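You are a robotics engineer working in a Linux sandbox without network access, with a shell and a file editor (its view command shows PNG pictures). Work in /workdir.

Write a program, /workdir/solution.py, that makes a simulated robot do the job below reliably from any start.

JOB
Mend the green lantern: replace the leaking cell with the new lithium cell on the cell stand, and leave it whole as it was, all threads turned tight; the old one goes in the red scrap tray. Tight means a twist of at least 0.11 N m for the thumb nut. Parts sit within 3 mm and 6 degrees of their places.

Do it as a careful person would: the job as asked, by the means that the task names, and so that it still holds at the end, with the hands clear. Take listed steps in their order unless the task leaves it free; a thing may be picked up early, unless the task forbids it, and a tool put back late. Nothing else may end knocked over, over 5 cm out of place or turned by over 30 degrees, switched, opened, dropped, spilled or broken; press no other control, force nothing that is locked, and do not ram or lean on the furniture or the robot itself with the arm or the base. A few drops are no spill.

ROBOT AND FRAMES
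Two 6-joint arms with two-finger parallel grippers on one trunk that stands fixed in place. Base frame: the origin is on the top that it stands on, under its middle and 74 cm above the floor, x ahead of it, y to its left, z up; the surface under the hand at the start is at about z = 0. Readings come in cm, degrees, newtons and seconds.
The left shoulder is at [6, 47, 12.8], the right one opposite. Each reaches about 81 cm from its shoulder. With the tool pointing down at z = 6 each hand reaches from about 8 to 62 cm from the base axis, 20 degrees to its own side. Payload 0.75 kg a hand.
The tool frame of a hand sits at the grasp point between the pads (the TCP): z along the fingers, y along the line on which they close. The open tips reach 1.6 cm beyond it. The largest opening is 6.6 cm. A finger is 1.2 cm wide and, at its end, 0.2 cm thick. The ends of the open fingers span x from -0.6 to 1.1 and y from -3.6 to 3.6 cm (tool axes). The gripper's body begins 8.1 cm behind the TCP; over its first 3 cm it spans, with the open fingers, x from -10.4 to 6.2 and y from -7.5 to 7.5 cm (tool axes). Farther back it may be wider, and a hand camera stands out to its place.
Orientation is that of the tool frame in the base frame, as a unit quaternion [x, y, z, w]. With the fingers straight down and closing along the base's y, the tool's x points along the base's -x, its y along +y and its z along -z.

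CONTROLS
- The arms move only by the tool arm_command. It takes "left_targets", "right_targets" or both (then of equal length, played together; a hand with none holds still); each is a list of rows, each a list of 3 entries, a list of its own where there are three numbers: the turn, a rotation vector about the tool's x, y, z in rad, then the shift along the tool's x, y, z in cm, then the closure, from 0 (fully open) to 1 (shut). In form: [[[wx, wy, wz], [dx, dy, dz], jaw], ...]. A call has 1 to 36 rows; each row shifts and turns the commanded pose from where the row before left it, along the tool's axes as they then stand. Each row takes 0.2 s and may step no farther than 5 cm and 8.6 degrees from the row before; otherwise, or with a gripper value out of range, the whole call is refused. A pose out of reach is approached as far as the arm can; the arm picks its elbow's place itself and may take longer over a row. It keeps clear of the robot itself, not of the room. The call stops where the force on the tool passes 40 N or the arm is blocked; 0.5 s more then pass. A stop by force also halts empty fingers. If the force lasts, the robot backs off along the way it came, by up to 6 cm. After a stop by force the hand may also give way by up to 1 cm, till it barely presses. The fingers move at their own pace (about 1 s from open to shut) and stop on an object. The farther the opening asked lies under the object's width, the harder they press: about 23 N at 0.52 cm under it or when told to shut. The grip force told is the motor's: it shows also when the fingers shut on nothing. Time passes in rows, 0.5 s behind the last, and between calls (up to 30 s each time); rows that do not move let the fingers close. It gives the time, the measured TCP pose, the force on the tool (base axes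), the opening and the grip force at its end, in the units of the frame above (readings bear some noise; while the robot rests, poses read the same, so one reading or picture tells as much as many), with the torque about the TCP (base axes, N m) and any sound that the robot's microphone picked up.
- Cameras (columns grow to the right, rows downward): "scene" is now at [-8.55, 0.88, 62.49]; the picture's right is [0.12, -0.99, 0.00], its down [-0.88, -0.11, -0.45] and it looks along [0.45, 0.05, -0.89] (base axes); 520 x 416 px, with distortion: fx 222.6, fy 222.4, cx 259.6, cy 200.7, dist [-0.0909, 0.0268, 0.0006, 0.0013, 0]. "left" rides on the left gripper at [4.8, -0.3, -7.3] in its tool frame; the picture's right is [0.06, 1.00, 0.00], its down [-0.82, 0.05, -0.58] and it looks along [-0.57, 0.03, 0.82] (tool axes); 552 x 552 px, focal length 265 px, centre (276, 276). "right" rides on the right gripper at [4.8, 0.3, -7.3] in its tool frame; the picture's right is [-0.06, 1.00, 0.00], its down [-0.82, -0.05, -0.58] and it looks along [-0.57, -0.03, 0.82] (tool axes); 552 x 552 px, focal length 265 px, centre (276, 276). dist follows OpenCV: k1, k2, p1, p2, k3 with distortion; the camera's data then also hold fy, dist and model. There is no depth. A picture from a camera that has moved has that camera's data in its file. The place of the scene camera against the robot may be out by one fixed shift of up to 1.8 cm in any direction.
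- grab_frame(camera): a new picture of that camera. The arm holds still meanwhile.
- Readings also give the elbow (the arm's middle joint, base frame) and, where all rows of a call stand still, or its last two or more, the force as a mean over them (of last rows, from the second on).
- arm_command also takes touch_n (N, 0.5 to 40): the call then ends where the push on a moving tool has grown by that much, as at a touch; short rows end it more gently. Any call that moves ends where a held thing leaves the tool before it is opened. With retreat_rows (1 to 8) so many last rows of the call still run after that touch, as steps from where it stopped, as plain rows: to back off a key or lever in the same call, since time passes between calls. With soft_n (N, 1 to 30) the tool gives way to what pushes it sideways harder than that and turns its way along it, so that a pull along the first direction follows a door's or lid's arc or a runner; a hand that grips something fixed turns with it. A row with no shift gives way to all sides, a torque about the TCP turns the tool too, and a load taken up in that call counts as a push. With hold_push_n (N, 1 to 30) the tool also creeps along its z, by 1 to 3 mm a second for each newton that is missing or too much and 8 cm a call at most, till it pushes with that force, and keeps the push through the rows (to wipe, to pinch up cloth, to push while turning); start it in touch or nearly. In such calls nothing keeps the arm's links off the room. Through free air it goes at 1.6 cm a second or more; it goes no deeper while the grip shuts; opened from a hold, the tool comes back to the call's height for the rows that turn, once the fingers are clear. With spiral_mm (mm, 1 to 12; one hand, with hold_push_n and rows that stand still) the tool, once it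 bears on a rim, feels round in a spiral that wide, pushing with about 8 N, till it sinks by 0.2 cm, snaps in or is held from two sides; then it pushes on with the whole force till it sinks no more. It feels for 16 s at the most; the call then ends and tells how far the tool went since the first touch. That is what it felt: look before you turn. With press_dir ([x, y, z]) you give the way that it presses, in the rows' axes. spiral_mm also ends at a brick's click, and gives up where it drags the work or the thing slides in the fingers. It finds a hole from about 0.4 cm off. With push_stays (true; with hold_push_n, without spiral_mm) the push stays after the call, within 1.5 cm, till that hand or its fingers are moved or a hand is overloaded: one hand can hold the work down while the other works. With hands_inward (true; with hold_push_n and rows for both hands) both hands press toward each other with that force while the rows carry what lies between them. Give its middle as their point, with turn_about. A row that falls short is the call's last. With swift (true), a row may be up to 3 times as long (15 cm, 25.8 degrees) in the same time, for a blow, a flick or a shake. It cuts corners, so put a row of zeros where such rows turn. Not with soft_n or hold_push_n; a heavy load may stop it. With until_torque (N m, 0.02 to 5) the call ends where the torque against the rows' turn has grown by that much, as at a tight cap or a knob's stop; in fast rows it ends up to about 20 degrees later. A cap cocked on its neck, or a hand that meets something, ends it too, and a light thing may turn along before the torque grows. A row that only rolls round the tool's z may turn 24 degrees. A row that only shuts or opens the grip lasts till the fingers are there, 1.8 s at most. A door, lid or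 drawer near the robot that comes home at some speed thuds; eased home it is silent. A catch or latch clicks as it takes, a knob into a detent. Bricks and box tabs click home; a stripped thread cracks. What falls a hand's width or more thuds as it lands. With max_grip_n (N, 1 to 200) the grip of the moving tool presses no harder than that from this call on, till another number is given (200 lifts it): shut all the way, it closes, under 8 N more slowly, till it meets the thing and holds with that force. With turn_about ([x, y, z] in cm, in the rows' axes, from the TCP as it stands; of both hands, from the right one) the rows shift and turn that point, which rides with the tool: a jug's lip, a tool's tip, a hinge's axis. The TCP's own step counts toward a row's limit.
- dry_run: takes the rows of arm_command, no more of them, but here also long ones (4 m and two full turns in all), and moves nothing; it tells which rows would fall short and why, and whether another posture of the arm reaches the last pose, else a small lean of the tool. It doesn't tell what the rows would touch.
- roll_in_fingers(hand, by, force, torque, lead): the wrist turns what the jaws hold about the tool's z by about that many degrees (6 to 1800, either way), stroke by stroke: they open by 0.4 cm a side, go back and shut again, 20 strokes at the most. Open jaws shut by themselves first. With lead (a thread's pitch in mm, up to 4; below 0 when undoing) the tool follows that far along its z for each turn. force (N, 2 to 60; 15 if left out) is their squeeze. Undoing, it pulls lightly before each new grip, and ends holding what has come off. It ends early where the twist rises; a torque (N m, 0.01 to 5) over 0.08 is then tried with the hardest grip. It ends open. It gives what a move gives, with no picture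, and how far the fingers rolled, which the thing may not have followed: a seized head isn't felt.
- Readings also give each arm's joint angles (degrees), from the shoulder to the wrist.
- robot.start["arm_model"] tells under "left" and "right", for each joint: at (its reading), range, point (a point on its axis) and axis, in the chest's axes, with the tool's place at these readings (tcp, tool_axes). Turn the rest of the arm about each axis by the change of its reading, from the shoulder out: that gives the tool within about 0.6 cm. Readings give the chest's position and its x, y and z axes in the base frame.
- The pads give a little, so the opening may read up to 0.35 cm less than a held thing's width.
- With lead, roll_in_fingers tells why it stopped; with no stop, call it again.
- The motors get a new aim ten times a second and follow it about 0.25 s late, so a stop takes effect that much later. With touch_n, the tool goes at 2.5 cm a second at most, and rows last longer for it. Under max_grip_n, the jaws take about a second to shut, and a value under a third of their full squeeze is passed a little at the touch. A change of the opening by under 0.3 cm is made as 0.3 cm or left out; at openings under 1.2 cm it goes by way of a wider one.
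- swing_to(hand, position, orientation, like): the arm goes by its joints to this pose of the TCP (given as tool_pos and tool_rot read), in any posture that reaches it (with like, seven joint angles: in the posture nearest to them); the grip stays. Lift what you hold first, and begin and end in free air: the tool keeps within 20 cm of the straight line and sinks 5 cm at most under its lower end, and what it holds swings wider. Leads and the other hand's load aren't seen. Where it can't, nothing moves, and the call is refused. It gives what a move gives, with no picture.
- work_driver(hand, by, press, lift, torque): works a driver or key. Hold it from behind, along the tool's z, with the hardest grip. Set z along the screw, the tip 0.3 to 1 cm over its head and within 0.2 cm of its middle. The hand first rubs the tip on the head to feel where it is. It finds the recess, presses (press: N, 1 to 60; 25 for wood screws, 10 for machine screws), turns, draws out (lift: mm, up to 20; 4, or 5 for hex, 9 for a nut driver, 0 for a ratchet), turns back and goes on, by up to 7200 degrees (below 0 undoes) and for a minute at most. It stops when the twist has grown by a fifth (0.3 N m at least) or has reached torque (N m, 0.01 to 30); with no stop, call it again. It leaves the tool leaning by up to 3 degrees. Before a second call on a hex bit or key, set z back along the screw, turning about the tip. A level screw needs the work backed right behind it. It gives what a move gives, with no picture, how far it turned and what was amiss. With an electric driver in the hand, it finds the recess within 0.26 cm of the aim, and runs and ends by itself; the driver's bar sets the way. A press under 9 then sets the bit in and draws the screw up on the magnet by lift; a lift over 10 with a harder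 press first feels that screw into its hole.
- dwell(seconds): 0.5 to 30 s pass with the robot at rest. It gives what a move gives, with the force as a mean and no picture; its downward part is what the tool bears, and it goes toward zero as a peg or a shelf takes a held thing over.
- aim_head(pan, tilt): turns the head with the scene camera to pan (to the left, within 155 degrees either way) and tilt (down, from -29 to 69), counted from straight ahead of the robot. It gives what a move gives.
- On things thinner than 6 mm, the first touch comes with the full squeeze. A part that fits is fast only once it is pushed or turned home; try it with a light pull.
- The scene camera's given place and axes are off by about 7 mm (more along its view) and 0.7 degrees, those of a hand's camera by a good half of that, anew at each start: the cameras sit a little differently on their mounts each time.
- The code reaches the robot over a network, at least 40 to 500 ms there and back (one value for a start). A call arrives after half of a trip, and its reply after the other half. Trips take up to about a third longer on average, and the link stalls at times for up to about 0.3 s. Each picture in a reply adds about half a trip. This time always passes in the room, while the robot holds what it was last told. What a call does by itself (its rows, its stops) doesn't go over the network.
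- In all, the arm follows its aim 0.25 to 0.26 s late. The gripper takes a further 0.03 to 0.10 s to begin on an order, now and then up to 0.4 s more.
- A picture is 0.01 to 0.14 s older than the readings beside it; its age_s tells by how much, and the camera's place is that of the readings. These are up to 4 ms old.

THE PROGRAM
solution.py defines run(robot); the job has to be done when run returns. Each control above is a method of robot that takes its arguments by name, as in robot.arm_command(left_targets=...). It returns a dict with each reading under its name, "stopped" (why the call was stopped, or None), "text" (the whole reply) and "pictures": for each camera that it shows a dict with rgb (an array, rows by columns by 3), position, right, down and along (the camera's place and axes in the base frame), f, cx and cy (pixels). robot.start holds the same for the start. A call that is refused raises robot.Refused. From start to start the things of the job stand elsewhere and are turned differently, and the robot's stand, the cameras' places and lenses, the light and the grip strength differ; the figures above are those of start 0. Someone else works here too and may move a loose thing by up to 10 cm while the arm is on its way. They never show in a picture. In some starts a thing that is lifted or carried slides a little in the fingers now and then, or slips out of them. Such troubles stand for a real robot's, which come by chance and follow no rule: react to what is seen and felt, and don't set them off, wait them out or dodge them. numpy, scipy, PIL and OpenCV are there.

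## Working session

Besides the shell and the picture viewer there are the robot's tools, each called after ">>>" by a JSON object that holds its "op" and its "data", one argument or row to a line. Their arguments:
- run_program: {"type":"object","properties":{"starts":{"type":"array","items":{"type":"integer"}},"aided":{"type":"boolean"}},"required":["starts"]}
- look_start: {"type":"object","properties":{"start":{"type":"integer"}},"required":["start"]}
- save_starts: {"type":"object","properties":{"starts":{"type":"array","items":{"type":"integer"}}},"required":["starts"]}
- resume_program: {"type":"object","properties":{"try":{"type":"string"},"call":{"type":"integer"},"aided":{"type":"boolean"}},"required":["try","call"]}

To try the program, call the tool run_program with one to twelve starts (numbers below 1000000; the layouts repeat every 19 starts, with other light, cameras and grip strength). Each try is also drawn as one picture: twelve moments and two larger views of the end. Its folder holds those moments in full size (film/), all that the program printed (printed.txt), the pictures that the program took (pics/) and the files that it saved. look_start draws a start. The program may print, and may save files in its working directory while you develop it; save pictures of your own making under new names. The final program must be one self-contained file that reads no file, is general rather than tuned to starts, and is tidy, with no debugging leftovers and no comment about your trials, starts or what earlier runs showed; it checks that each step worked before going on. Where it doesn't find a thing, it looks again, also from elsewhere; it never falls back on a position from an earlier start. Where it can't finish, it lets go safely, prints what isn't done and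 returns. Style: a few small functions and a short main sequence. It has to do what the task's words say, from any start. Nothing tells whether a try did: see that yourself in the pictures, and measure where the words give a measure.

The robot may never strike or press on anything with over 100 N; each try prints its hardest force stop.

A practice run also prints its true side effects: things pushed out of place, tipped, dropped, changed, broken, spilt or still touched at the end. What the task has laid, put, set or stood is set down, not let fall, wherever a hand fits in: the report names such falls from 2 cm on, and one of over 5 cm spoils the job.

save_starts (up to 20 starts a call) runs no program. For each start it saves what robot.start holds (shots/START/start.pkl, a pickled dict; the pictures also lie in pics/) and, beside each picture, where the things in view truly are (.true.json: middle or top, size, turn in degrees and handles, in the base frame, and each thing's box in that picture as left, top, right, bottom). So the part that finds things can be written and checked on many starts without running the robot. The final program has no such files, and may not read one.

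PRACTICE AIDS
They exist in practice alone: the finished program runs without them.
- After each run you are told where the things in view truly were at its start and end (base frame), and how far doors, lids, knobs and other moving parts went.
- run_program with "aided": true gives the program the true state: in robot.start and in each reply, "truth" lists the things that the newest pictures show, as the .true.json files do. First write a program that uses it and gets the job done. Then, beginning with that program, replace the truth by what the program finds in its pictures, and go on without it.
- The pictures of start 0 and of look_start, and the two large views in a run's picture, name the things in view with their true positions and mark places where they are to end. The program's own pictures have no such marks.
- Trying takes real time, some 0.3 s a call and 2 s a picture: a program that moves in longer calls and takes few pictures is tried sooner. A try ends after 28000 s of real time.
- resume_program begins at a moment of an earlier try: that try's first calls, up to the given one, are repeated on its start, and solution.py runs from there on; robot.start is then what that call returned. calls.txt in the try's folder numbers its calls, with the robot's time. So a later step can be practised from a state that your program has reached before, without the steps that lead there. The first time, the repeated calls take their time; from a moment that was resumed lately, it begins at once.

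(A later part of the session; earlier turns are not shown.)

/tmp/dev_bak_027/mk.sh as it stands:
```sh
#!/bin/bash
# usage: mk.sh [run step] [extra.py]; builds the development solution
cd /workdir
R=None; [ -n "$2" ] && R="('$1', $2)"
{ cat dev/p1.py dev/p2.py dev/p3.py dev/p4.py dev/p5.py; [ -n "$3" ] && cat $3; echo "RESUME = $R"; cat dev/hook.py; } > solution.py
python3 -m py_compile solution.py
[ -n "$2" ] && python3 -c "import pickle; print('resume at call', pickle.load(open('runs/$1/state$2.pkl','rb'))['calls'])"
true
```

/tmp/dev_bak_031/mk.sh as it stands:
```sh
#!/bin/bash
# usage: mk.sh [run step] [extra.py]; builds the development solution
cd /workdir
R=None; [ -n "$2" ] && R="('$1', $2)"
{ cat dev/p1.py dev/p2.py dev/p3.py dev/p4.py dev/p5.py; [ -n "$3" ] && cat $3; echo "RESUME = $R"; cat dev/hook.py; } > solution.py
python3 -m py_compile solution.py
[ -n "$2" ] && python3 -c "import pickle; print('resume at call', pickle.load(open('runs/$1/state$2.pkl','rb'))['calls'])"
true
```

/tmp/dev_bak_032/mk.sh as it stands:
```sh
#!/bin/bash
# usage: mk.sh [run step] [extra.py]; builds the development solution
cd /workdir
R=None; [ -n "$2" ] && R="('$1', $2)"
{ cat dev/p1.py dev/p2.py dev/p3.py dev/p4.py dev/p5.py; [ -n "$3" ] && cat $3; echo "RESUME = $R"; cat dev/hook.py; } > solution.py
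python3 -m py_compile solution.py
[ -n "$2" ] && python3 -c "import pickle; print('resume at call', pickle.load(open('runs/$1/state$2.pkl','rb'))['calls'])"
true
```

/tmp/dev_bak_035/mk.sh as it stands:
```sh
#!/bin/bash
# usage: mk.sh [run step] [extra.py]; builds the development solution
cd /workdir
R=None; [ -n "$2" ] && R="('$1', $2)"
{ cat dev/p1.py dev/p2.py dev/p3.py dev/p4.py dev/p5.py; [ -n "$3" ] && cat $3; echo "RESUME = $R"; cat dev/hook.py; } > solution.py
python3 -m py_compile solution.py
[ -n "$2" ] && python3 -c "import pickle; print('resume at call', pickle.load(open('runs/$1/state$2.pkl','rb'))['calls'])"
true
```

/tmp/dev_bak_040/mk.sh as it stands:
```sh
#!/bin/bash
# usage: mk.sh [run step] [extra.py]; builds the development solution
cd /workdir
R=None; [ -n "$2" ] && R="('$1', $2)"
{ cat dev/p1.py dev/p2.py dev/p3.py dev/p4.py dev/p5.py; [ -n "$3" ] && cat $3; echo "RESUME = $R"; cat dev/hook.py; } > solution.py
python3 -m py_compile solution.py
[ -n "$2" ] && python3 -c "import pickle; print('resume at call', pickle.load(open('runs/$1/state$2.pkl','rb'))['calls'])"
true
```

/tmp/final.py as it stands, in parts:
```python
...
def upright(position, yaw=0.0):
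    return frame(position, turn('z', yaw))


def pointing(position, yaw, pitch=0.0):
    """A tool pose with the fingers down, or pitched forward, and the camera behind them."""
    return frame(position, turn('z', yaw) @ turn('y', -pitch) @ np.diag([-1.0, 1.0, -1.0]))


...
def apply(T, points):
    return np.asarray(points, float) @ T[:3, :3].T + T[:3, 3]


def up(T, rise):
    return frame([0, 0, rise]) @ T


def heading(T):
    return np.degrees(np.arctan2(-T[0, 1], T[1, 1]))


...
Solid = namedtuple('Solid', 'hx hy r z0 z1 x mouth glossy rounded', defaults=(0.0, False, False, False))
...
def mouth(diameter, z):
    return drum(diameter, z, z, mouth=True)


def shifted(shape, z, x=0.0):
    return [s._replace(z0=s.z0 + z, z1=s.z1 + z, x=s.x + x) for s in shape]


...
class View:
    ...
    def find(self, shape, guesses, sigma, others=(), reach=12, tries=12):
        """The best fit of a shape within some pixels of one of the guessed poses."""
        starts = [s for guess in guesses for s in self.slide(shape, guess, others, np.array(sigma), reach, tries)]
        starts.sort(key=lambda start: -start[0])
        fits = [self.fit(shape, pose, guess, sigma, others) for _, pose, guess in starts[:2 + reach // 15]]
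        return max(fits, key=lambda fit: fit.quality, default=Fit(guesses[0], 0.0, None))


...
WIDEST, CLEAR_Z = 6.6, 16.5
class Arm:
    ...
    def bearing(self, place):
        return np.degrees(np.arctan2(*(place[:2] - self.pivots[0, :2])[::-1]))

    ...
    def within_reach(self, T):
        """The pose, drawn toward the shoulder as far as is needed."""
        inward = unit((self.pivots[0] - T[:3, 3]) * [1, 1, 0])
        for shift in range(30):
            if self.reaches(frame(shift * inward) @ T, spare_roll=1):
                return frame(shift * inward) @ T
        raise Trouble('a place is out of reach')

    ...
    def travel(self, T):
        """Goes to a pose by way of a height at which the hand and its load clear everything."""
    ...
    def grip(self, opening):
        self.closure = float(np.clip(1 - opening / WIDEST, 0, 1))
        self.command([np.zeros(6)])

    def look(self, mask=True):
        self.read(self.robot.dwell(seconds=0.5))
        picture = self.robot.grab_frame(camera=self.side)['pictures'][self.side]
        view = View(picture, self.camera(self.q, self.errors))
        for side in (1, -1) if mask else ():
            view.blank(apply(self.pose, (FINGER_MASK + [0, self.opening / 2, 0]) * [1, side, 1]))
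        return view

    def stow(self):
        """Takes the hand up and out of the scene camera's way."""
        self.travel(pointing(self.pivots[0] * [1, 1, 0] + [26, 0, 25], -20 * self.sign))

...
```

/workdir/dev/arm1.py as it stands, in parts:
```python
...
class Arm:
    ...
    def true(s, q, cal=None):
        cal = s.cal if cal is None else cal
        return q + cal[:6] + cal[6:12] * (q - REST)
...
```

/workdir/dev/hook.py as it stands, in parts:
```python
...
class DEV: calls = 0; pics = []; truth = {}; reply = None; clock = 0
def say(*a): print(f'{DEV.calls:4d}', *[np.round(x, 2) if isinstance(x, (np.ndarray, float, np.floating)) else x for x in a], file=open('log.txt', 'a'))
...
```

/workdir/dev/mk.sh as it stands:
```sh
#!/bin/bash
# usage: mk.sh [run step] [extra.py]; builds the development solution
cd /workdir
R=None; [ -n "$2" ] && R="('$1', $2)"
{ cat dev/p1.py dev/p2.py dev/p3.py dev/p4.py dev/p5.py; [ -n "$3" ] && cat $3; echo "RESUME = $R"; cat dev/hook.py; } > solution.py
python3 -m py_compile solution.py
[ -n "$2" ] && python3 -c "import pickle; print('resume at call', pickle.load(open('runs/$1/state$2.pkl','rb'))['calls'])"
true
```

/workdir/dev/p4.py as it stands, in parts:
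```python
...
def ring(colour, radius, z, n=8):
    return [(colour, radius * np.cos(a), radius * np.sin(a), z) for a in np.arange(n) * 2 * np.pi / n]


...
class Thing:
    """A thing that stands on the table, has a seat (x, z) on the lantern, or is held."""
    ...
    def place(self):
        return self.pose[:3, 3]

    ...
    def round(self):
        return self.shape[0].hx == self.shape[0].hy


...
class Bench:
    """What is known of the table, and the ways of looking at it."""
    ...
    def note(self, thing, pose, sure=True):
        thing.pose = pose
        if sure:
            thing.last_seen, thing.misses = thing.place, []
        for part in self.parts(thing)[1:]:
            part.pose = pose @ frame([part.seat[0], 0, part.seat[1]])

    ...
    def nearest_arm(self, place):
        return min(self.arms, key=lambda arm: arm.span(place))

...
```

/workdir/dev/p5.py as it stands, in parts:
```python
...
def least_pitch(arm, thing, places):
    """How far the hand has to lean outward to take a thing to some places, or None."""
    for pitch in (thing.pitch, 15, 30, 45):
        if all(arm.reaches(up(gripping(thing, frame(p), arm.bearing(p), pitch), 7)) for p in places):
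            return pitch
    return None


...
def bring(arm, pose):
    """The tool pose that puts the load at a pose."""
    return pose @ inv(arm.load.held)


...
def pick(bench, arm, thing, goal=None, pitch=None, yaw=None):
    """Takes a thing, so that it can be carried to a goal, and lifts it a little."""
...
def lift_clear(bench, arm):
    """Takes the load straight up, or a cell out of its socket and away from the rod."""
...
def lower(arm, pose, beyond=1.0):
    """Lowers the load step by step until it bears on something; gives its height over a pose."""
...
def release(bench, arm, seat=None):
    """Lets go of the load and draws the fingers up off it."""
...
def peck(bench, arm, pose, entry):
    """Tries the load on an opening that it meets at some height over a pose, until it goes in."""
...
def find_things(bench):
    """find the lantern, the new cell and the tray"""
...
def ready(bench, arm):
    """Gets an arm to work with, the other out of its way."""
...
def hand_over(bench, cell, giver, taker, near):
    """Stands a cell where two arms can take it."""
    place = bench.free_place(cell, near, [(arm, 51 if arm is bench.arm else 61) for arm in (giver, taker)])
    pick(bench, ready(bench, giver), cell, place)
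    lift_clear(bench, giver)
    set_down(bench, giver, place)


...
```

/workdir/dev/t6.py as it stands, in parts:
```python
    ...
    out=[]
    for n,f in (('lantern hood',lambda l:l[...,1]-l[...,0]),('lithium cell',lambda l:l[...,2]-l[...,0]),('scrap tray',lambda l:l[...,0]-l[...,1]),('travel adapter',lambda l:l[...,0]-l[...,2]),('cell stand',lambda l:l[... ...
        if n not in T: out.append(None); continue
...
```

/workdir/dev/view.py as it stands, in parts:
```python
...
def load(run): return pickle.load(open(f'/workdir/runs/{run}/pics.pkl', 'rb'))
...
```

```bash
cd /workdir && cat dev/p5.py
```

```text
# ---------------------------------------------------------------- handling

SIDES = (0, 25, -25, 50, -50, 80, -80, 120, -120, 160, -160)
SLIDES, SWINGS = (0, -0.6, -0.3, 0.3, 0.6, 0.9, 1.2), (0, 4, -4, 9, -9, 15, -15)
PECKS = [(0, 0)] * 2 + [(r * np.cos(a), r * np.sin(a)) for r in (0.16, 0.3) for a in np.radians([0, 180, 60, 240, 120, 300])]


def gripping(thing, pose, yaw, pitch=0):
    return pointing(apply(pose, [0, 0, thing.grip]), yaw, pitch) @ frame(-PAD)


def least_pitch(arm, thing, places):
    """How far the hand has to lean outward to take a thing to some places, or None."""
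    for pitch in (thing.pitch, 15, 30, 45):
        if all(arm.reaches(up(gripping(thing, frame(p), arm.bearing(p), pitch), 7)) for p in places):
            return pitch
    return None


def socket_yaws(bench, x):
    """Headings at which the rod passes between the fingers, behind a cell."""
    return heading(bench.lantern.pose) + (180 if x > 0 else 0) + np.array([0, 9, -9, 18, -18])


def choose_grasp(bench, arm, thing, pitch, yaw):
    bearing, shifts = arm.bearing(thing.place), [0]
    if yaw is not None:
        yaws = [yaw]
    elif thing is bench.stack:
        yaws = [bearing + wrap(heading(thing.pose) - bearing, 180)]
    elif thing.lying:
        yaws, shifts = heading(thing.pose) + np.array([0, 180, 10, 190, -10, 170]), [0, -2.5, -4.8]
    elif thing.seat and thing.seat[0]:
        yaws = socket_yaws(bench, thing.seat[0])
    else:
        yaws = bearing + np.array(SIDES[:3] if pitch > thing.pitch or thing.seat else SIDES)
    tools = [gripping(thing, thing.pose @ frame([shift, 0, 0]), way, pitch) for shift in shifts for way in yaws]
    tool = next(filter(arm.reaches, tools), None) if thing.seat else bench.roomiest(arm, thing, tools)
    if tool is None:
        raise Trouble(f'the {thing.name} is out of reach')
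    return tool


def check_hold(bench, arm, swings=(0,), fresh=False):
    """Measures how the load sits in the fingers, where it may have slid or swung; gives the picture."""
    thing, view = arm.load, arm.look()
    shape, screen = (COVER, [drum(5.4, 3.4, 9.8)]) if thing is bench.stack else (bench.outline(thing), [])
    grip, tilt, fits = frame([0, 0, thing.grip]), 0.015 if thing.round else 0.004, {}
    for sunk, swing in product(SLIDES, swings):
        guess = up(arm.pose, -sunk) @ thing.held @ grip @ frame(axes=turn('y', swing))
        fits[sunk, swing] = view.find(shifted(shape, -thing.grip), [guess], [0.08, 0.06, 0.12, tilt, 2 * tilt, 0.01],
                                      [(screen, guess @ inv(grip))] + bench.others(thing), 6, 1)
    if max(fit.quality for fit in fits.values()) < FAIR_FIT and swings != SWINGS:
        return check_hold(bench, arm, SWINGS)
    sunk, swing = max(fits, key=lambda c: fits[c].quality - (0.06 if thing.round else 0.15) * bool(c[0]) - 0.15 * bool(c[1]))
    seen, quality = inv(arm.pose) @ fits[sunk, swing].pose, fits[sunk, swing].quality
    arm.slipped |= thing.loose and quality < FAIR_FIT
    arm.require_hold()
    swung = swing or (not shape[0].glossy and lean(inv(thing.held) @ seen) > 2)
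    if (fresh or sunk or swung) and quality > GOOD_FIT - 0.1:
        thing.held = frame(seen[:3, 3], (seen if swung else thing.held)[:3, :3]) @ inv(grip)
    return view


def bring(arm, pose):
    """The tool pose that puts the load at a pose."""
    return pose @ inv(arm.load.held)


def load_height(arm):
    return (arm.pose @ arm.load.held)[2, 3]


def pick(bench, arm, thing, goal=None, pitch=None, yaw=None):
    """Takes a thing, so that it can be carried to a goal, and lifts it a little."""
    arm.grip(WIDEST)
    bench.locate(arm, thing)
    if pitch is None:
        pitch = thing.pitch if goal is None or thing.seat else least_pitch(arm, thing, [thing.place, goal])
    if pitch is None:
        raise Trouble(f'the {thing.name} is out of reach')
    headroom = up(np.eye(4), max(s.z1 for s in bench.outline(thing)) - thing.grip + 2)
    arm.grip(thing.opening)
    arm.travel(arm.within_reach(headroom @ choose_grasp(bench, arm, thing, pitch, yaw)))
    was = thing.pose
    if not thing.lying and (not bench.measure(arm.look(), thing) or apart(was, thing.pose) > 1):
        raise Trouble(f'the {thing.name} has moved')
    tool = choose_grasp(bench, arm, thing, pitch, yaw)
    arm.travel(arm.within_reach(headroom @ tool))
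    arm.settle(arm.within_reach(headroom @ tool), 0.15)
    arm.settle(tool, 0.12, 3.0)
    arm.grip(0)
    if abs(arm.opening - thing.width) > 0.5:
        raise Trouble(f'the fingers have missed the {thing.name}')
    held = inv(arm.pose) @ (upright(thing.place, heading(tool)) if thing.round else thing.pose)
    thing.held = frame([0, -apply(held, [0, 0, thing.grip])[1], 0]) @ held
    arm.load, arm.load_width, thing.berth, thing.seat = thing, arm.opening, thing.seat, None
    arm.move(up(tool, 2), 2.0)
    view = check_hold(bench, arm, fresh=True)
    if thing is bench.nut and thing.berth and lifts_lantern(bench, view, arm.pose[2, 3] - tool[2, 3]):
        arm.move(tool, 2.0, free=False)
        release(bench, arm, thing.berth)
        raise Trouble(f'the {thing.name} does not come off')


def lifts_lantern(bench, view, rise):
    lantern = bench.lantern
    standing, lifted = (view.find(bench.outline(lantern), [up(lantern.pose, z)], [0.1, 0.1, 0.1, 0.002, 0.002, 0.02],
                                  bench.others(lantern), 4, 1).quality for z in (0, rise))
    return lifted > max(standing + 0.1, GOOD_FIT)


def lift_clear(bench, arm):
    """Takes the load straight up, or a cell out of its socket and away from the rod."""
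    cell = isinstance(arm.load, Cell)
    arm.hoist(arm.within_reach(up(arm.pose, max(0.0, (SOCKET_TOP + 3 if cell else CLEAR_Z) - load_height(arm)))))
    if cell and apart(arm.pose, bench.lantern.pose) < 4:
        arm.move(clear_of_rod(bench, arm, arm.pose))
    if arm.load.loose:
        check_hold(bench, arm)


def lower(arm, pose, beyond=1.0):
    """Lowers the load step by step until it bears on something; gives its height over a pose."""
    height = load_height(arm) - pose[2, 3]
    for aim in np.linspace(height, -beyond, int(2 + (height + beyond) / 0.5))[1:]:
        arm.move(up(bring(arm, pose), aim), 2.0, free=False)
        before, height = height, load_height(arm) - pose[2, 3]
        if height - aim > 0.45 and before - height < 0.15:
            break
    return height


def slide_down(arm, pose, beyond):
    if lower(arm, pose, beyond) > 0.75:
        raise Trouble(f'the {arm.load.name} sticks')


def release(bench, arm, seat=None):
    """Lets go of the load and draws the fingers up off it."""
    thing, tool = arm.load, arm.pose
    arm.move(tool, 2.0, free=False)
    bench.unload(arm, seat)
    arm.grip(thing.opening)
    arm.move(arm.within_reach(up(tool, max(s.z1 for s in bench.outline(thing)) - thing.grip + 2.5)), 4.0)


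def set_down(bench, arm, place):
    """Stands the load on the table or in the tray."""
    thing = arm.load
    yaws = arm.bearing(place) + np.array(SIDES[:5]) - (0 if thing.lying else heading(inv(thing.held)))
    tool = bench.roomiest(arm, thing, [bring(arm, upright(place, yaw)) for yaw in yaws])
    if tool is None:
        raise Trouble(f'the place for the {thing.name} is out of reach')
    pose = tool @ thing.held
    arm.travel(up(tool, 2))
    check_hold(bench, arm)
    arm.settle(up(bring(arm, pose), 1), 0.2)
    lower(arm, pose)
    release(bench, arm)
    bench.note(thing, up(thing.pose, place[2]))
    if not bench.measure(arm.look(), thing):
        raise Trouble(f'the {thing.name} does not stand where it was put')


def peck(bench, arm, pose, entry):
    """Tries the load on an opening that it meets at some height over a pose, until it goes in."""
    depth, tall = min(1.2, entry + 0.3), arm.load.round and arm.load.top > 2
    for k, shift in enumerate(PECKS):
        check_hold(bench, arm, SWINGS if k and tall else (0,))
        aim = frame([0, 0, entry]) @ pose @ frame([*shift, 0])
        arm.settle(up(bring(arm, aim), 0.6), 0.07)
        if lower(arm, aim, depth) < -min(entry, depth) / 2:
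            return
        arm.move(up(bring(arm, aim), 0.8), 3.0, free=False)
    raise Trouble(f'the {arm.load.name} does not go in')


def clear_of_rod(bench, arm, tool):
    """A tool pose over a socket, moved out to where the load can rise past the rod."""
    outward = ((tool @ arm.load.held)[:3, 3] - bench.lantern.place) * [1, 1, 0]
    return arm.within_reach(frame(2 * outward) @ tool)


def insert(bench, arm, seat, entries):
    """Threads the load onto the rod or into a socket, past the heights over its seat at which it has to enter."""
    thing, lantern = arm.load, bench.lantern
    if thing.round:
        yaws = (socket_yaws(bench, seat[0]) if seat[0] else np.array([arm.bearing(lantern.place)])) - heading(inv(thing.held))
    else:
        yaws = heading(lantern.pose) + np.array([0, 180])
    poses = [upright(apply(lantern.pose, [seat[0], 0, seat[1]]), yaw) for yaw in yaws]
    pose = next((p for p in poses if arm.reaches(bring(arm, p))), poses[0])
    arm.travel(arm.within_reach(up(bring(arm, pose), CLEAR_Z - seat[1]) @ frame([-thing.shape[0].hx, 0, 0])))
    fit = bench.fit(check_hold(bench, arm), lantern, lantern.pose)
    if fit.quality < GOOD_FIT - 0.1 or apart(fit.pose, lantern.pose) > 0.5:
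        raise Trouble('the lantern has moved')
    near, thing.berth = up(bring(arm, pose), entries[0] + 3), seat
    arm.travel(clear_of_rod(bench, arm, near))
    arm.move(near)
    arm.settle(up(bring(arm, pose), entries[0] + 1.2), 0.2)
    for entry in entries:
        slide_down(arm, up(pose, entry + 0.8), 0.0)
        peck(bench, arm, pose, entry)
    slide_down(arm, pose, 0.6)


def seat_part(bench, thing, seat, *entries):
    """Puts a part in its seat on the lantern, unless it is there, and looks whether it is home."""
    arm = bench.arm
    if not thing.seat or thing.dropped or thing.proud > 0.3:
        bench.pinpoint(arm, [seat[0], 0, SOCKET_TOP if seat[0] else ROD_TOP])
        pick(bench, arm, thing)
        lift_clear(bench, arm)
        insert(bench, arm, seat, entries)
        release(bench, arm, seat)
    bench.locate(arm, thing)
    if thing.proud > 0.3:
        raise Trouble(f'the {thing.name} is not home')


def move_lantern(bench, goal):
    """Carries the whole lantern by its hood, just above the table."""
    arm, lantern = bench.arm, bench.lantern
    far = max(lantern.pose, goal, key=lambda pose: arm.span(pose[:3, 3]))
    pick(bench, arm, lantern, goal[:3, 3], yaw=arm.bearing(far[:3, 3]) + wrap(heading(lantern.pose) - heading(far)))
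    arm.move(up(bring(arm, goal), 1.5), 4.0)
    check_hold(bench, arm)
    arm.settle(up(bring(arm, goal), 1), 0.3)
    lower(arm, goal)
    release(bench, arm)
    bench.locate(arm, lantern)


@contextmanager
def nut_in_hand(bench, way):
    """Holds the nut for one stroke, and afterwards notes how far along the thread it has come."""
    arm, nut = bench.arm, bench.nut
    tool = pointing(nut.place + [0, 0, nut.grip + PAD[2]], arm.bearing(nut.place))
    tool = arm.rolled_to(tool, -165 * way)
    arm.travel(up(tool, 0.3 if apart(arm.pose, tool) < 0.6 else 3))
    arm.settle(tool, 0.15)
    arm.grip(0)
    if abs(arm.opening - nut.width) > 0.5:
        raise Trouble('the fingers have missed the thumb nut')
    start, yaw = arm.q[5], heading(bench.lantern.pose)
    yield arm
    turned = np.degrees(arm.q[5] - start) * arm.roll_sign
    arm.grip(nut.opening)
    arm.move(up(arm.pose, 0.6), 3.0)
    arm.roll(-turned)
    if not bench.measure(arm.look(), nut):
        bench.locate(arm, nut)
    turned += wrap(heading(bench.lantern.pose) - yaw, 180)
    nut.seat = (0, nut.seat[1] - PITCH * turned / 360)


def spin_nut(bench, gap):
    """Runs the nut to a height on its thread; tells whether it ran freely."""
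    for _ in range(15):
        degrees = (nut_gap(bench) - gap) / PITCH * 360
        if abs(degrees) < 25:
            return True
        with nut_in_hand(bench, np.sign(degrees)) as arm:
            arm.roll(0, hold_push_n=7)
            arm.roll(np.clip(degrees, -330, 330), hold_push_n=7, **({'until_torque': 0.18} if degrees > 0 else {}))
            bound = arm.stopped
        if bound:
            return False
    raise Trouble('the thumb nut does not turn')


def nut_gap(bench):
    return bench.nut.seat[1] - NUT_SEAT


# ---------------------------------------------------------------- the steps

def find_things(bench):
    """find the lantern, the new cell and the tray"""
    bench.survey()
    for thing in (bench.lantern, bench.new, bench.tray):
        pose = bench.spot(bench.overview, thing)
        bench.search(thing) if pose is None else bench.note(thing, pose, sure=False)
    bench.arm = bench.nearest_arm(bench.lantern.place)
    rough = bench.lantern.place
    bench.calibrate(bench.arm, bench.lantern)
    if norm(bench.lantern.place - rough) < 4:
        bench.scene_shift += bench.lantern.place - rough
        for thing in (bench.new, bench.tray):
            thing.pose = frame(bench.lantern.place - rough) @ thing.pose
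    bench.home = bench.lantern.pose


def draw_lantern_near(bench):
    """bring the lantern within easy reach"""
    arm, lantern = bench.arm, bench.lantern
    bench.locate(arm, lantern)
    if arm.span(lantern.place) > WORK_SPAN or norm(lantern.place) < 14:
        move_lantern(bench, upright(bench.free_place(lantern, lantern.place, [(arm, WORK_SPAN - 2)]), heading(lantern.pose)))
        bench.calibrate(arm, lantern)


def shelf(bench, thing):
    arm, lantern = bench.arm, bench.lantern
    return bench.free_place(thing, lantern.place + 15 * unit(arm.pivots[0] - lantern.place), [(arm, WORK_SPAN)])


def put_aside(bench, thing, place=None):
    place = shelf(bench, thing) if place is None else place
    pick(bench, bench.arm, thing)
    lift_clear(bench, bench.arm)
    set_down(bench, bench.arm, place)


def take_off_nut(bench):
    """take off the thumb nut"""
    arm, nut = bench.arm, bench.nut
    if not nut.seat:
        return bench.locate(arm, nut)
    place = shelf(bench, nut)
    bench.locate(arm, nut)
    arm.grip(nut.opening)
    spin_nut(bench, THREAD + 0.09)
    nut.seat = (0, NUT_SEAT + THREAD)
    put_aside(bench, nut, place)


def take_off_cover(bench):
    """lift off the cover with all that stands on it"""
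    put_aside(bench, bench.stack) if bench.stack.seat else bench.locate(bench.arm, bench.stack)


def tell_cells_apart(bench):
    """find the leaking cell"""
    arm, rust = bench.arm, {}
    arm.grip(WIDEST)
    bench.locate(arm, bench.lantern)
    for side in (90, -90):
        yaw = heading(bench.lantern.pose) + side
        tool = pointing(bench.lantern.place + [0, 0, 19], yaw)
        if arm.reaches(tool):
            arm.travel(tool)
            view = arm.look()
            if bench.measure(view, bench.lantern):
                for x in (SOCKET_X, -SOCKET_X):
                    top = apply(bench.lantern.pose, [(x + a, b, CELL_SEAT + z) for _, a, b, z in ring('', 0.65, 6.47, 16)])
                    r, _, b = view.sample(view.tone, view.pixels(top)).T
                    rust[x] = np.median(r - b)
                break
    if not rust or np.ptp(list(rust.values())) < 0.15:
        raise Trouble('neither cell looks leaky')
    bench.old.seat, bench.kept.seat = (max(rust, key=rust.get), CELL_SEAT), (min(rust, key=rust.get), CELL_SEAT)
    bench.note(bench.lantern, bench.lantern.pose)


def ready(bench, arm):
    """Gets an arm to work with, the other out of its way."""
    for other in bench.arms:
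        if other is not arm:
            other.stow()
    if not arm.sightings:
        bench.calibrate(arm, min(bench.lantern, bench.tray, key=lambda thing: arm.span(thing.place)))
    return arm


def stand_up(bench, cell):
    """Lays a fallen cell in a clear place, takes it again with the hand leaning back, and stands it there."""
    bench.locate(ready(bench, bench.nearest_arm(cell.place)), cell)
    for thing, room in ((bench.stack, 13), (bench.nut, 8)):
        if apart(thing.pose, cell.pose) < room:
            put_aside(bench, thing)
    arm = ready(bench, bench.nearest_arm(cell.place))
    place = bench.free_place(cell, cell.place, [(arm, WORK_SPAN)])
    pick(bench, arm, cell)
    lift_clear(bench, arm)
    set_down(bench, arm, place)
    pick(bench, arm, cell, pitch=-25, yaw=heading(cell.pose))
    cell.lay(False)
    cell.held = cell.held @ frame([-CELL_GRIP, 0, 0.9], turn('y', 90))
    set_down(bench, arm, place)


def tray_place(bench, arm):
    """The point of the tray's floor nearest to an arm that is still well inside."""
    inside = apply(inv(bench.tray.pose), arm.pivots[0]).clip([-3, -1, 0], [3, 1, 0])
    return np.r_[apply(bench.tray.pose, inside)[:2], TRAY_FLOOR]


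def hand_over(bench, cell, giver, taker, near):
    """Stands a cell where two arms can take it."""
    place = bench.free_place(cell, near, [(arm, 51 if arm is bench.arm else 61) for arm in (giver, taker)])
    pick(bench, ready(bench, giver), cell, place)
    lift_clear(bench, giver)
    set_down(bench, giver, place)


def scrap_old_cell(bench):
    """put the leaking cell in the tray"""
    arm, old, tray = bench.arm, bench.old, bench.tray
    if old.lying:
        stand_up(bench, old)
    if not old.dropped and np.all(abs(apply(inv(tray.pose), old.place)[:2]) < (5, 3)):
        return
    if not old.seat or least_pitch(arm, old, [tray.place]) != old.pitch:
        giver, arm = arm if old.seat else bench.nearest_arm(old.place), bench.nearest_arm(tray.place)
        if old.seat or least_pitch(arm, old, [old.place]) is None:
            hand_over(bench, old, giver, arm, tray.place)
    bench.locate(ready(bench, arm), tray)
    pick(bench, arm, old, tray_place(bench, arm))
    lift_clear(bench, arm)
    bench.locate(arm, tray)
    set_down(bench, arm, tray_place(bench, arm))


def fit_new_cell(bench):
    """put the new cell in the lantern"""
    arm, new = bench.arm, bench.new
    if new.lying:
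        stand_up(bench, new)
    if not new.seat and least_pitch(arm, new, [new.place]) != new.pitch:
        hand_over(bench, new, bench.nearest_arm(new.place), arm, new.place)
    ready(bench, arm)
    seat_part(bench, new, (-bench.kept.seat[0], CELL_SEAT), SOCKET_TOP - CELL_SEAT)


def strip_cover(bench):
    """Takes the parts off a cover that has had a fall, as their holes no longer line up."""
    for part in (bench.hood, bench.globe, bench.tower, bench.disc):
        if part not in bench.things:
            bench.locate(bench.arm, bench.stack)
            bench.detach(part)
        if part.place[2] > 2:
            put_aside(bench, part)


def fit_cover(bench):
    """put the cover back with all that stands on it"""
    if bench.shaken and not bench.stack.seat:
        strip_cover(bench)
    seat_part(bench, bench.stack, (0, COVER_SEAT), 7.9, SOCKET_TOP - COVER_SEAT)


def fit_loose_parts(bench):
    """put back what has come off the cover"""
    for part, *entries in ((bench.disc, 7.6), (bench.tower, 6.6), (bench.globe, 1.0), (bench.hood, 3.2, 0.6)):
        if part in bench.things and (not part.seat or part.dropped or part.proud > 0.3):
            seat_part(bench, part, (0, COVER_SEAT + part.rest), *entries)


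def fit_nut(bench):
    """put the thumb nut on the rod"""
    seat_part(bench, bench.nut, (0, NUT_SEAT + THREAD), ROD_TOP - NUT_SEAT - THREAD)


def tighten_nut(bench):
    """turn the thumb nut tight"""
    bench.locate(bench.arm, bench.nut)
    bench.arm.grip(bench.nut.opening)
    if not spin_nut(bench, 0.01) and nut_gap(bench) > 0.1:
        raise Trouble('the thumb nut binds')
    for _ in range(2):
        with nut_in_hand(bench, 1) as arm:
            twists = []
            while len(twists) < 60 and min(twists[-2:], default=0) < 0.22:
                arm.roll(5, hold_push_n=10)
                twists.append(arm.torque[2])
        if min(twists[-2:]) >= 0.22:
            return
    raise Trouble('the thumb nut does not get tight')


def put_lantern_back(bench):
    """stand the lantern where it was"""
    lantern = bench.lantern
    if apart(lantern.pose, bench.home) > 2.5 or abs(wrap(heading(lantern.pose) - heading(bench.home))) > 15:
        move_lantern(bench, bench.home)


STEPS = [find_things, draw_lantern_near, take_off_nut, take_off_cover, tell_cells_apart, scrap_old_cell,
         fit_new_cell, fit_cover, fit_loose_parts, fit_nut, tighten_nut, put_lantern_back]


def lay_aside(bench, arm):
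    lift_clear(bench, arm)
    set_down(bench, arm, bench.free_place(arm.load, arm.pose[:3, 3], [(arm, WORK_SPAN)]))


def draw_back(arm):
    arm.grip(max(arm.opening, arm.load_width) + 1.5)
    arm.move(arm.within_reach(up(arm.pose, max(0.0, arm.clear_height - arm.pose[2, 3]))), 4.0)


def account_for(bench, arm):
    """Finds out where a load that has slipped has gone. Of the stack, the hood or the globe stays in the fingers."""
    thing, at, hood = arm.load, arm.pose @ arm.load.held, bench.hood
    over_seat = thing.berth and apart(at, bench.lantern.pose @ frame([thing.berth[0], 0, 0])) < 1
    bench.unload(arm, thing.berth if over_seat else None)
    if thing.loose and hood not in bench.things and arm.opening > arm.load_width - 0.25:
        bench.detach(hood)
        arm.load, arm.load_width, hood.held = hood, arm.opening, thing.held @ frame([0, 0, thing.grip - 1.5])
        lay_aside(bench, arm)
    elif thing.loose and arm.opening > 4:
        arm.move(up(arm.pose, -1.5), 2.0, free=False)
    draw_back(arm)
    cell = isinstance(thing, Cell)
    if over_seat or cell:
        arm.travel(arm.within_reach(pointing([*at[:2, 3], arm.clear_height], arm.bearing(at[:3, 3]))))
    if over_seat and not (bench.measure(arm.look(), thing) or bench.measure(arm.look(), thing)):
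        thing.seat = None
        bench.note(thing, upright(at[:3, 3] * [1, 1, 0]))
    if cell and not thing.seat and not bench.measure(arm.look(), thing):
        thing.lay(True)
    bench.shaken |= thing.loose and not thing.seat


def free_hands(bench):
    """Stands down what the hands hold, and takes them up."""
    for arm in bench.arms:
        if arm.load:
            with suppress(Trouble):
                check_hold(bench, arm)
            account_for(bench, arm) if arm.slipped else lay_aside(bench, arm)
        draw_back(arm)


def clear_hands(bench):
    """take the hands away"""
    free_hands(bench)
    for arm in bench.arms:
        arm.stow()


def attempt(bench, step, tries=5):
    for k in range(tries):
        try:
            if k:
                free_hands(bench)
            step(bench)
            return True
        except (Trouble, bench.robot.Refused) as trouble:
            print(f'Trying to {step.__doc__}: {trouble}.')
    return False


def run(robot):
    bench, steps = Bench(robot), list(STEPS)
    while steps and attempt(bench, steps[0]):
        steps.pop(0)
    if not attempt(bench, clear_hands):
        steps.append(clear_hands)
    print('Not done: ' + '; '.join(step.__doc__ for step in steps) + '.' if steps else 'The lantern is mended.')
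```

```bash
cd /workdir && cat dev/hook.py && cat dev/x_head.py && cat dev/x_mix.py && cat dev/ed.py && cat dev/sum.py && python3 -c "
import json
for t in json.load(open('start0/pics/000_scene.true.json')) if __import__('os').path.exists('start0/pics/000_scene.true.json') else []: print(t)
"; ls start0/pics; ls shots | head -30; ls; ls runs | tail -3
```

```text
# ======== development harness ========
import pickle, json, os, sys, time, traceback
np.set_printoptions(suppress=True, linewidth=220, precision=2)
class DEV: calls = 0; pics = []; truth = {}; reply = None; clock = 0
def say(*a): print(f'{DEV.calls:4d}', *[np.round(x, 2) if isinstance(x, (np.ndarray, float, np.floating)) else x for x in a], file=open('log.txt', 'a'))
class Proxy:
    def __init__(s, r): s.r = r; s.start = r.start; s.Refused = r.Refused
    def __getattr__(s, name):
        def call(**kw):
            DEV.calls += 1; r = getattr(s.r, name)(**kw)
            if 'truth' in r and name == 'grab_frame': DEV.truth = r['truth']
            extra = [l for l in r['text'].split('\n') if l.strip() and l != r.get('stopped') and not l.startswith(('left_', 'right_', 'clock', 'chest', 'head', 'left joints', 'right joints', 'stops so far'))]
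            if name != 'grab_frame':
                DEV.reply = r; DEV.clock = r.get('clock')
                if extra or r.get('stopped'): say('   !!', name, r.get('stopped'), *extra)
            else: DEV.pic = r['pictures'][kw['camera']]
            return r
        return call
NAMES = {'lantern': 'lantern base', 'cover': 'cell cover', 'new cell': 'lithium cell', 'sound cell': 'lithium cell', 'tray': 'scrap tray', 'hood': 'lantern hood', 'globe': 'lantern globe'}
def true_of(thing):
    c = [t for t in DEV.truth if t['name'] == NAMES.get(thing.name, thing.name) and 'centre' in t]
    if not c or thing.pose is None: return ''
    t = min(c, key=lambda t: norm(np.array(t['centre'][:2]) - thing.place[:2]))
    return f"true {t['centre'][:2]} z{t['foot_top_z'][0]} yaw {t['yaw']} tilt {t['tilt']}"
def wrap_(cls, name, after):
    g = globals(); f = getattr(cls, name) if cls else g[name]
    def w(*a, **k):
        out = f(*a, **k); after(out, *a, **k); return out
    setattr(cls, name, w) if cls else g.__setitem__(name, w)
def _move(out, s, T, speed=12, free=True):
    A = s.pose; say(' ', s.side[0], 'move' if free else 'PUSH', T[:3, 3], 'err', A[:3, 3] - T[:3, 3], np.degrees(twist(inv(T) @ A)[3:]).round(1), 'F', DEV.reply[s.side + '_ft_force'], 'w', s.opening)
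wrap_(Arm, 'move', _move)
wrap_(Arm, 'grip', lambda o, s, w: say(' ', s.side[0], 'grip', w, '->', s.opening, DEV.reply[s.side + '_grasp_force'], s.pose[:3, 3]))
wrap_(Arm, 'roll', lambda o, s, d, *a, **k: say(' ', s.side[0], 'roll', d, k, 'q7', np.degrees(s.q[5]), s.pose[:3, 3], 'F', DEV.reply[s.side + '_ft_force'], 'T', s.torque, s.opening))
def _look(v, s, mask=True):
    v.n = len(DEV.pics); DEV.pics.append(dict(rgb=cv2.imencode('.png', v.rgb)[1], f=v.f, pose=v.pose, tool=s.pose, opening=s.opening, side=s.side, call=DEV.calls, truth=DEV.truth, fits=[], load=s.load and s.load.name, held=s.load and s.load.held, clear=np.packbits(v.clear)))
wrap_(Arm, 'look', _look)
def _find(fit, v, shape, guesses, sigma, others=(), *a, **k):
    if hasattr(v, 'n'): DEV.pics[v.n]['fits'].append(dict(shape=[tuple(s) for s in shape], pose=fit.pose, quality=fit.quality, guesses=guesses, sigma=sigma, others=[([tuple(s) for s in sh], p) for sh, p in others]))
    if sigma[1] != 0.06: say('    fit #%s' % getattr(v, 'n', ''), 'n%d' % len(shape), 'wide' if len(guesses) > 1 or sigma[0] > 1 else '', 'q', fit.quality, fit.pose[:3, 3], 'd', fit.pose[:3, 3] - guesses[0][:3, 3], 'yaw', heading(fit.pose), 'lean', lean(fit.pose))
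wrap_(View, 'find', _find)
wrap_(View, 'spot', lambda o, *a: say('    spot', o.place, float(o.share)) if o.yaw is None else None)
wrap_(Bench, 'measure', lambda o, s, v, t: say('  measure', t.name, o, t.place, heading(t.pose), t.seat and np.array(t.seat), 'proud', t.proud, true_of(t)))
wrap_(Bench, 'pinpoint', lambda o, s, a, p: say('  pinpoint', s.lantern.place, heading(s.lantern.pose), true_of(s.lantern)))
wrap_(Bench, 'calibrate', lambda o, s, a, t: say('  calibrated', a.side, np.degrees(a.errors[:12]), t.place, heading(t.pose), true_of(t)))
wrap_(Bench, 'free_place', lambda o, s, t, *a: say('  free place', t.name, o))
wrap_(None, 'check_hold', lambda o, b, a, *r, **k: say('  hold', a.load.name, apply(a.load.held, [0, 0, a.load.grip]), 'axis', np.degrees(a.load.held[:2, 2]), true_of(a.load), 'est', (a.pose @ a.load.held @ frame([0, 0, a.load.shape[0].z1 / 2]))[:3, 3], 'z', load_height(a), 'w', a.opening))
_Trouble_init = Trouble.__init__
def _ti(s, *a): _Trouble_init(s, *a); say('TROUBLE', *a)
Trouble.__init__ = _ti
def dump(b, k):
    allt = b.things[:7] + [b.tower, b.hood, b.globe, b.disc]
    ix = lambda t: None if t is None else allt.index(t)
    arms = [{**{n: v for n, v in vars(a).items() if n != 'robot'}, 'load': ix(a.load)} for a in b.arms]
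    things = [{n: v for n, v in vars(t).items() if n not in ('shape', 'marks', 'forms')} for t in allt]
    rest = {n: v for n, v in vars(b).items() if isinstance(v, (np.ndarray, float, int, bool))}
    pickle.dump(dict(arms=arms, things=things, rest=rest, loose=[ix(t) for t in b.things[7:]], arm=b.arms.index(b.arm) if b.arm else None, calls=DEV.calls), open(f'state{k}.pkl', 'wb'))
def restore(b, path):
    st = pickle.load(open(path, 'rb')); DEV.calls = st['calls']
    allt = b.things + [b.tower, b.hood, b.globe, b.disc]; b.stack.pose = np.eye(4)
    for k in st.get('loose', []): b.detach(allt[k])
    for a, d in zip(b.arms, st['arms']): vars(a).update(d); a.load = None if d['load'] is None else allt[d['load']]
    for t, d in zip(allt, st['things']): vars(t).update({n: v for n, v in d.items() if n not in ('grip', 'width', 'opening', 'rest')})
    vars(b).update(st['rest']); b.arm = b.arms[st['arm']]
def _step(k, f):
    def w(b):
        dump(b, k) if not os.path.exists(f'state{k}.pkl') else None
        DEV.step = f.__name__; say(f'=== step {k} {f.__name__} clock {DEV.clock}'); return f(b)
    w.__doc__, w.__name__ = f.__doc__, f.__name__
    return w
STEPS[:] = [_step(k, f) for k, f in enumerate(STEPS)]
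if RESUME:
    STEPS[:] = STEPS[RESUME[1]:]
    wrap_(Bench, '__init__', lambda o, b, r: restore(b, f'/workdir/runs/{RESUME[0]}/state{RESUME[1]}.pkl'))
_run = globals().get('run')
def run(robot):
    t0 = time.process_time()
    try:
        if _run: _run(Proxy(robot))
        else:
            b = Bench(Proxy(robot))
            for f in STEPS: f(b)
    except Exception:
        say('CRASH', traceback.format_exc()); print(traceback.format_exc()[-300:])
    finally:
        say('END cpu', time.process_time() - t0, 'pics', len(DEV.pics)); pickle.dump(DEV.pics, open('pics.pkl', 'wb'))
# injects one drop: DROP = (thing name, step function name, load height, rising?)
def _inject(table, fixed={}):
    state = dict(done=False)
    move = Arm.move
    def moved(s, T, speed=12.0, free=True):
        z0 = s.pose[2, 3]
        move(s, T, speed, free)
        key = round(float(s.robot.start['left_tool_pos'][0]) * 100 + float(s.robot.start['right_tool_pos'][1]) * 100) % len(table)
        at = [tuple(t['centre'][:2]) for t in s.robot.start['truth'] if t['name'] == 'lantern base']
        name, step, height, rising = fixed.get(at[0] if at else None, table[key])
        if not state['done'] and s.load and s.load.name == name and DEV.step == step and (s.pose[2, 3] > z0 + 0.3 if rising else s.pose[2, 3] < z0 - 0.3):
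            if (load_height(s) > height) == rising:
                state['done'] = True
                say('INJECT', name, step, load_height(s)); print('inject', name, step, round(load_height(s), 1), rising)
                for jaw in (1 - (s.load.width + 0.12) / 6.6, 1 - (s.load.width + 0.12) / 6.6, 1.0):
                    s.read(s.robot.arm_command(**{f'{s.side}_targets': [[[0, 0, 0], [0, 0, 0], jaw]]}))
                s.require_hold()
    Arm.move = moved
# injects one drop: DROP = (thing name, step function name, load height, rising?)
def _inject(table, fixed={}):
    state = dict(done=False)
    move = Arm.move
    def moved(s, T, speed=12.0, free=True):
        z0 = s.pose[2, 3]
        move(s, T, speed, free)
        key = round(float(s.robot.start['left_tool_pos'][0]) * 100 + float(s.robot.start['right_tool_pos'][1]) * 100) % len(table)
        at = [tuple(t['centre'][:2]) for t in s.robot.start['truth'] if t['name'] == 'lantern base']
        name, step, height, rising = fixed.get(at[0] if at else None, table[key])
        if not state['done'] and s.load and s.load.name == name and DEV.step == step and (s.pose[2, 3] > z0 + 0.3 if rising else s.pose[2, 3] < z0 - 0.3):
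            if (load_height(s) > height) == rising:
                state['done'] = True
                say('INJECT', name, step, load_height(s)); print('inject', name, step, round(load_height(s), 1), rising)
                for jaw in (1 - (s.load.width + 0.12) / 6.6, 1 - (s.load.width + 0.12) / 6.6, 1.0):
                    s.read(s.robot.arm_command(**{f'{s.side}_targets': [[[0, 0, 0], [0, 0, 0], jaw]]}))
                s.require_hold()
    Arm.move = moved
_inject([('leaking cell', 'scrap_old_cell', 12, True), ('new cell', 'fit_new_cell', 14, True), 
         ('thumb nut', 'take_off_nut', 8, False), ('thumb nut', 'fit_nut', 8, True), ('thumb nut', 'fit_nut', 16.3, False),
         ('cover', 'fit_cover', 14, True), ('cover', 'fit_cover', 12, False), ('cover', 'take_off_cover', 11, True), ('cover', 'take_off_cover', 5, False), ('cover', 'take_off_cover', 12, False)],
        {(26.3, -6.7): ('leaking cell', 'scrap_old_cell', 7, True), (31.5, 8.9): ('new cell', 'fit_new_cell', 14, True), (38.0, 0.8): ('lantern', 'draw_lantern_near', 1, True)})
def sub(path, a, b):
    path='/workdir/dev/'+path; s=open(path).read(); assert s.count(a)==1, (path, s.count(a), a); open(path,'w').write(s.replace(a,b))
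def swap(path, start, end, new):
    """replaces from the line that begins with start up to (not including) the text end"""
    path='/workdir/dev/'+path; s=open(path).read(); assert s.count(start)==1, (path, s.count(start), start)
    i=s.index(start); j=s.index(end, i+len(start)) if end else len(s); open(path,'w').write(s[:i]+new+s[j:])
"""usage: sum.py prefix: one line a run, from the last truth that the program saw"""
import sys, glob, re, pickle, numpy as np
for d in sorted(sum((glob.glob(f'/workdir/runs/{p}_start*') for p in sys.argv[1:]), []), key=lambda d: int(d.split('start')[1])):
    L = open(d + '/log.txt').read().split('\n'); step = None; notes = []
    for l in L:
        if '=== step' in l: step = l.split()[3]
        if 'TROUBLE' in l or 'CRASH' in l or '!!' in l: notes.append(f'[{step}@{l.split()[0]}] ' + ' '.join(l.split()[1:]).replace('TROUBLE ', '')[:70])
    print(d.split('/')[-1], L[-2].split()[0], *notes, sep=' | ')
000_left.json
000_left.png
000_right.json
000_right.png
000_scene.json
000_scene.png
0
1
10
11
12
13
14
15
16
17
18
2
3
4
5
6
7
8
9
__pycache__
dev
pics
runs
shots
solution.py
start0
tab.py
041_start128
041_start129
041_start130
```

View /workdir/start0/pics/000_scene.png

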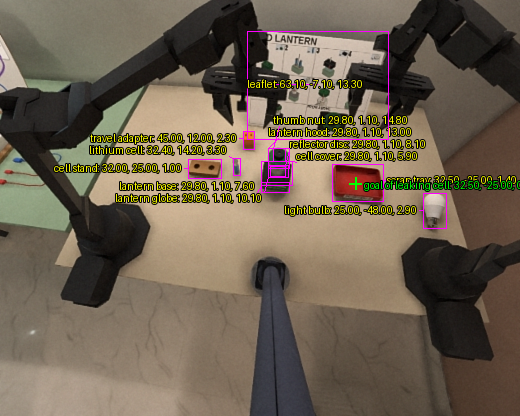

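```bash
cd /workdir && cat > dev/x_stand.py <<'EOF'
# dev only: first stands the new cell in a hole of the stand, then runs the program afresh
_program = run
def run(robot):
    b = Bench(robot)
    find_things(b)
    t = next(t for t in robot.start['truth'] if t['name'] == 'cell stand')
    stand = Thing('cell stand', [Solid(5, 2.5, 0.2, 0, 2)], ring('tan', 1, 2))
    b.note(stand, upright([*t['centre'][:2], 0], t['yaw'])); b.things.append(stand)
    arm = ready(b, b.nearest_arm(stand.place))
    arm.travel(arm.within_reach(pointing([*stand.place[:2], 14], arm.bearing(stand.place))))
    view = arm.look()
    res = []
    for x in np.arange(1.8, 3.1, 0.1):
        for d in (1.85, 2.0, 2.15):
            shape = stand.shape + shifted([mouth(d, 2)], 0, x) + shifted([mouth(d, 2)], 0, -x)
            f = view.find(shape, [stand.pose], [0.4, 0.4, 0.15, 0.005, 0.005, 0.15], (), 14)
            res.append((f.quality, x, d, f.pose))
    q, x, d, pose = max(res, key=lambda r: r[0])
    print('stand', round(q, 2), round(x, 2), d, pose[:3, 3].round(2), t['centre'])
    b.note(stand, upright(pose[:3, 3] * [1, 1, 0], heading(pose)))
    hole = min((apply(stand.pose, [s * x, 0, 0]) for s in (1, -1)), key=arm.span)
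    if least_pitch(arm, b.new, [b.new.place]) is None:
        hand_over(b, b.new, b.nearest_arm(b.new.place), arm, hole); ready(b, arm)
    pick(b, arm, b.new, hole)
    lift_clear(b, arm)
    pose = upright(hole, arm.bearing(hole) - heading(inv(b.new.held)))
    arm.travel(up(bring(arm, pose), 4))
    peck(b, arm, pose, 2.0)
    print('depth', round(lower(arm, pose), 2))
    release(b, arm)
    for a in b.arms:
        a.grip(WIDEST); a.stow()
    robot.grab_frame(camera='scene')
    print('cell now', [t['centre'] for t in DEV.truth if t['name'] == 'lithium cell'])
    robot.start = {**robot.start, **robot.dwell(seconds=0.5)}
    say('=== FRESH')
    _program(robot)
EOF
dev/mk.sh "" "" dev/x_stand.py && python3 - <<'EOF'
import json,glob
for k in range(19):
    T=json.load(open(glob.glob(f'/workdir/shots/{k}/**/*scene.true.json',recursive=True)[0]))
    T=T if isinstance(T,list) else T.get('things',T)
    print(k,[(t['name'],t.get('centre')) for t in T if t['name'] in('cell stand','lithium cell','lantern base')])
EOF
```

```text
0 [('lantern base', [29.8, 1.1, 7.6]), ('lithium cell', [32.4, 14.2, 3.3]), ('cell stand', [32.0, 25.0, 1.0])]
1 [('lantern base', [26.8, 8.4, 7.6]), ('lithium cell', [24.6, 18.1, 3.3]), ('cell stand', [32.0, 25.0, 1.0])]
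2 [('lantern base', [32.6, 1.9, 7.6]), ('lithium cell', [28.1, 12.1, 3.3]), ('cell stand', [32.0, 25.0, 1.0])]
3 [('lantern base', [20.2, 2.8, 7.6]), ('lithium cell', [16.4, 14.7, 3.3]), ('cell stand', [32.0, 20.0, 1.0])]
4 [('lantern base', [31.5, 8.9, 7.6]), ('lithium cell', [29.8, 16.8, 3.3]), ('cell stand', [32.0, 25.0, 1.0])]
5 [('lantern base', [26.3, -6.7, 7.6]), ('lithium cell', [34.4, -13.9, 3.3]), ('cell stand', [32.0, 20.0, 1.0])]
6 [('lantern base', [11.5, 18.7, 7.6]), ('lithium cell', [31.0, 23.3, 3.3]), ('cell stand', [29.4, 27.4, 1.0])]
7 [('lantern base', [16.7, 0.4, 7.6]), ('lithium cell', [38.0, 9.0, 3.3]), ('cell stand', [32.0, 15.0, 1.0])]
8 [('lantern base', [26.8, -6.0, 7.6]), ('lithium cell', [46.1, 6.7, 3.3]), ('cell stand', [32.0, 25.0, 1.0])]
9 [('lantern base', [38.0, 0.8, 7.6]), ('lithium cell', [25.7, 10.4, 3.3]), ('cell stand', [32.0, 30.0, 1.0])]
10 [('lantern base', [35.9, 13.0, 7.6]), ('lithium cell', [31.6, 21.4, 3.3]), ('cell stand', [32.0, 30.0, 1.0])]
11 [('lantern base', [31.9, 3.2, 7.6]), ('lithium cell', [19.8, 1.7, 3.3]), ('cell stand', [32.0, 25.0, 1.0])]
12 [('lantern base', [17.3, 12.8, 7.6]), ('lithium cell', [39.8, 10.1, 3.3]), ('cell stand', [32.0, 30.0, 1.0])]
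13 [('lantern base', [30.8, 2.8, 7.6]), ('lithium cell', [44.8, -4.2, 3.3]), ('cell stand', [32.0, 20.0, 1.0])]
14 [('lantern base', [35.7, 7.1, 7.6]), ('lithium cell', [17.3, 1.6, 3.3]), ('cell stand', [32.0, 20.0, 1.0])]
15 [('lantern base', [30.8, 0.0, 7.6]), ('lithium cell', [19.9, 0.9, 3.3]), ('cell stand', [27.0, 15.0, 1.0])]
16 [('lantern base', [43.6, 20.2, 7.6]), ('lithium cell', [22.8, 3.9, 3.3]), ('cell stand', [32.0, 15.0, 1.0])]
17 [('lantern base', [16.0, 15.0, 7.6]), ('lithium cell', [38.8, 9.2, 3.3]), ('cell stand', [32.0, 15.0, 1.0])]
18 [('lantern base', [42.3, -8.7, 7.6]), ('lithium cell', [32.0, 4.7, 3.3]), ('cell stand', [32.0, 20.0, 1.0])]
```

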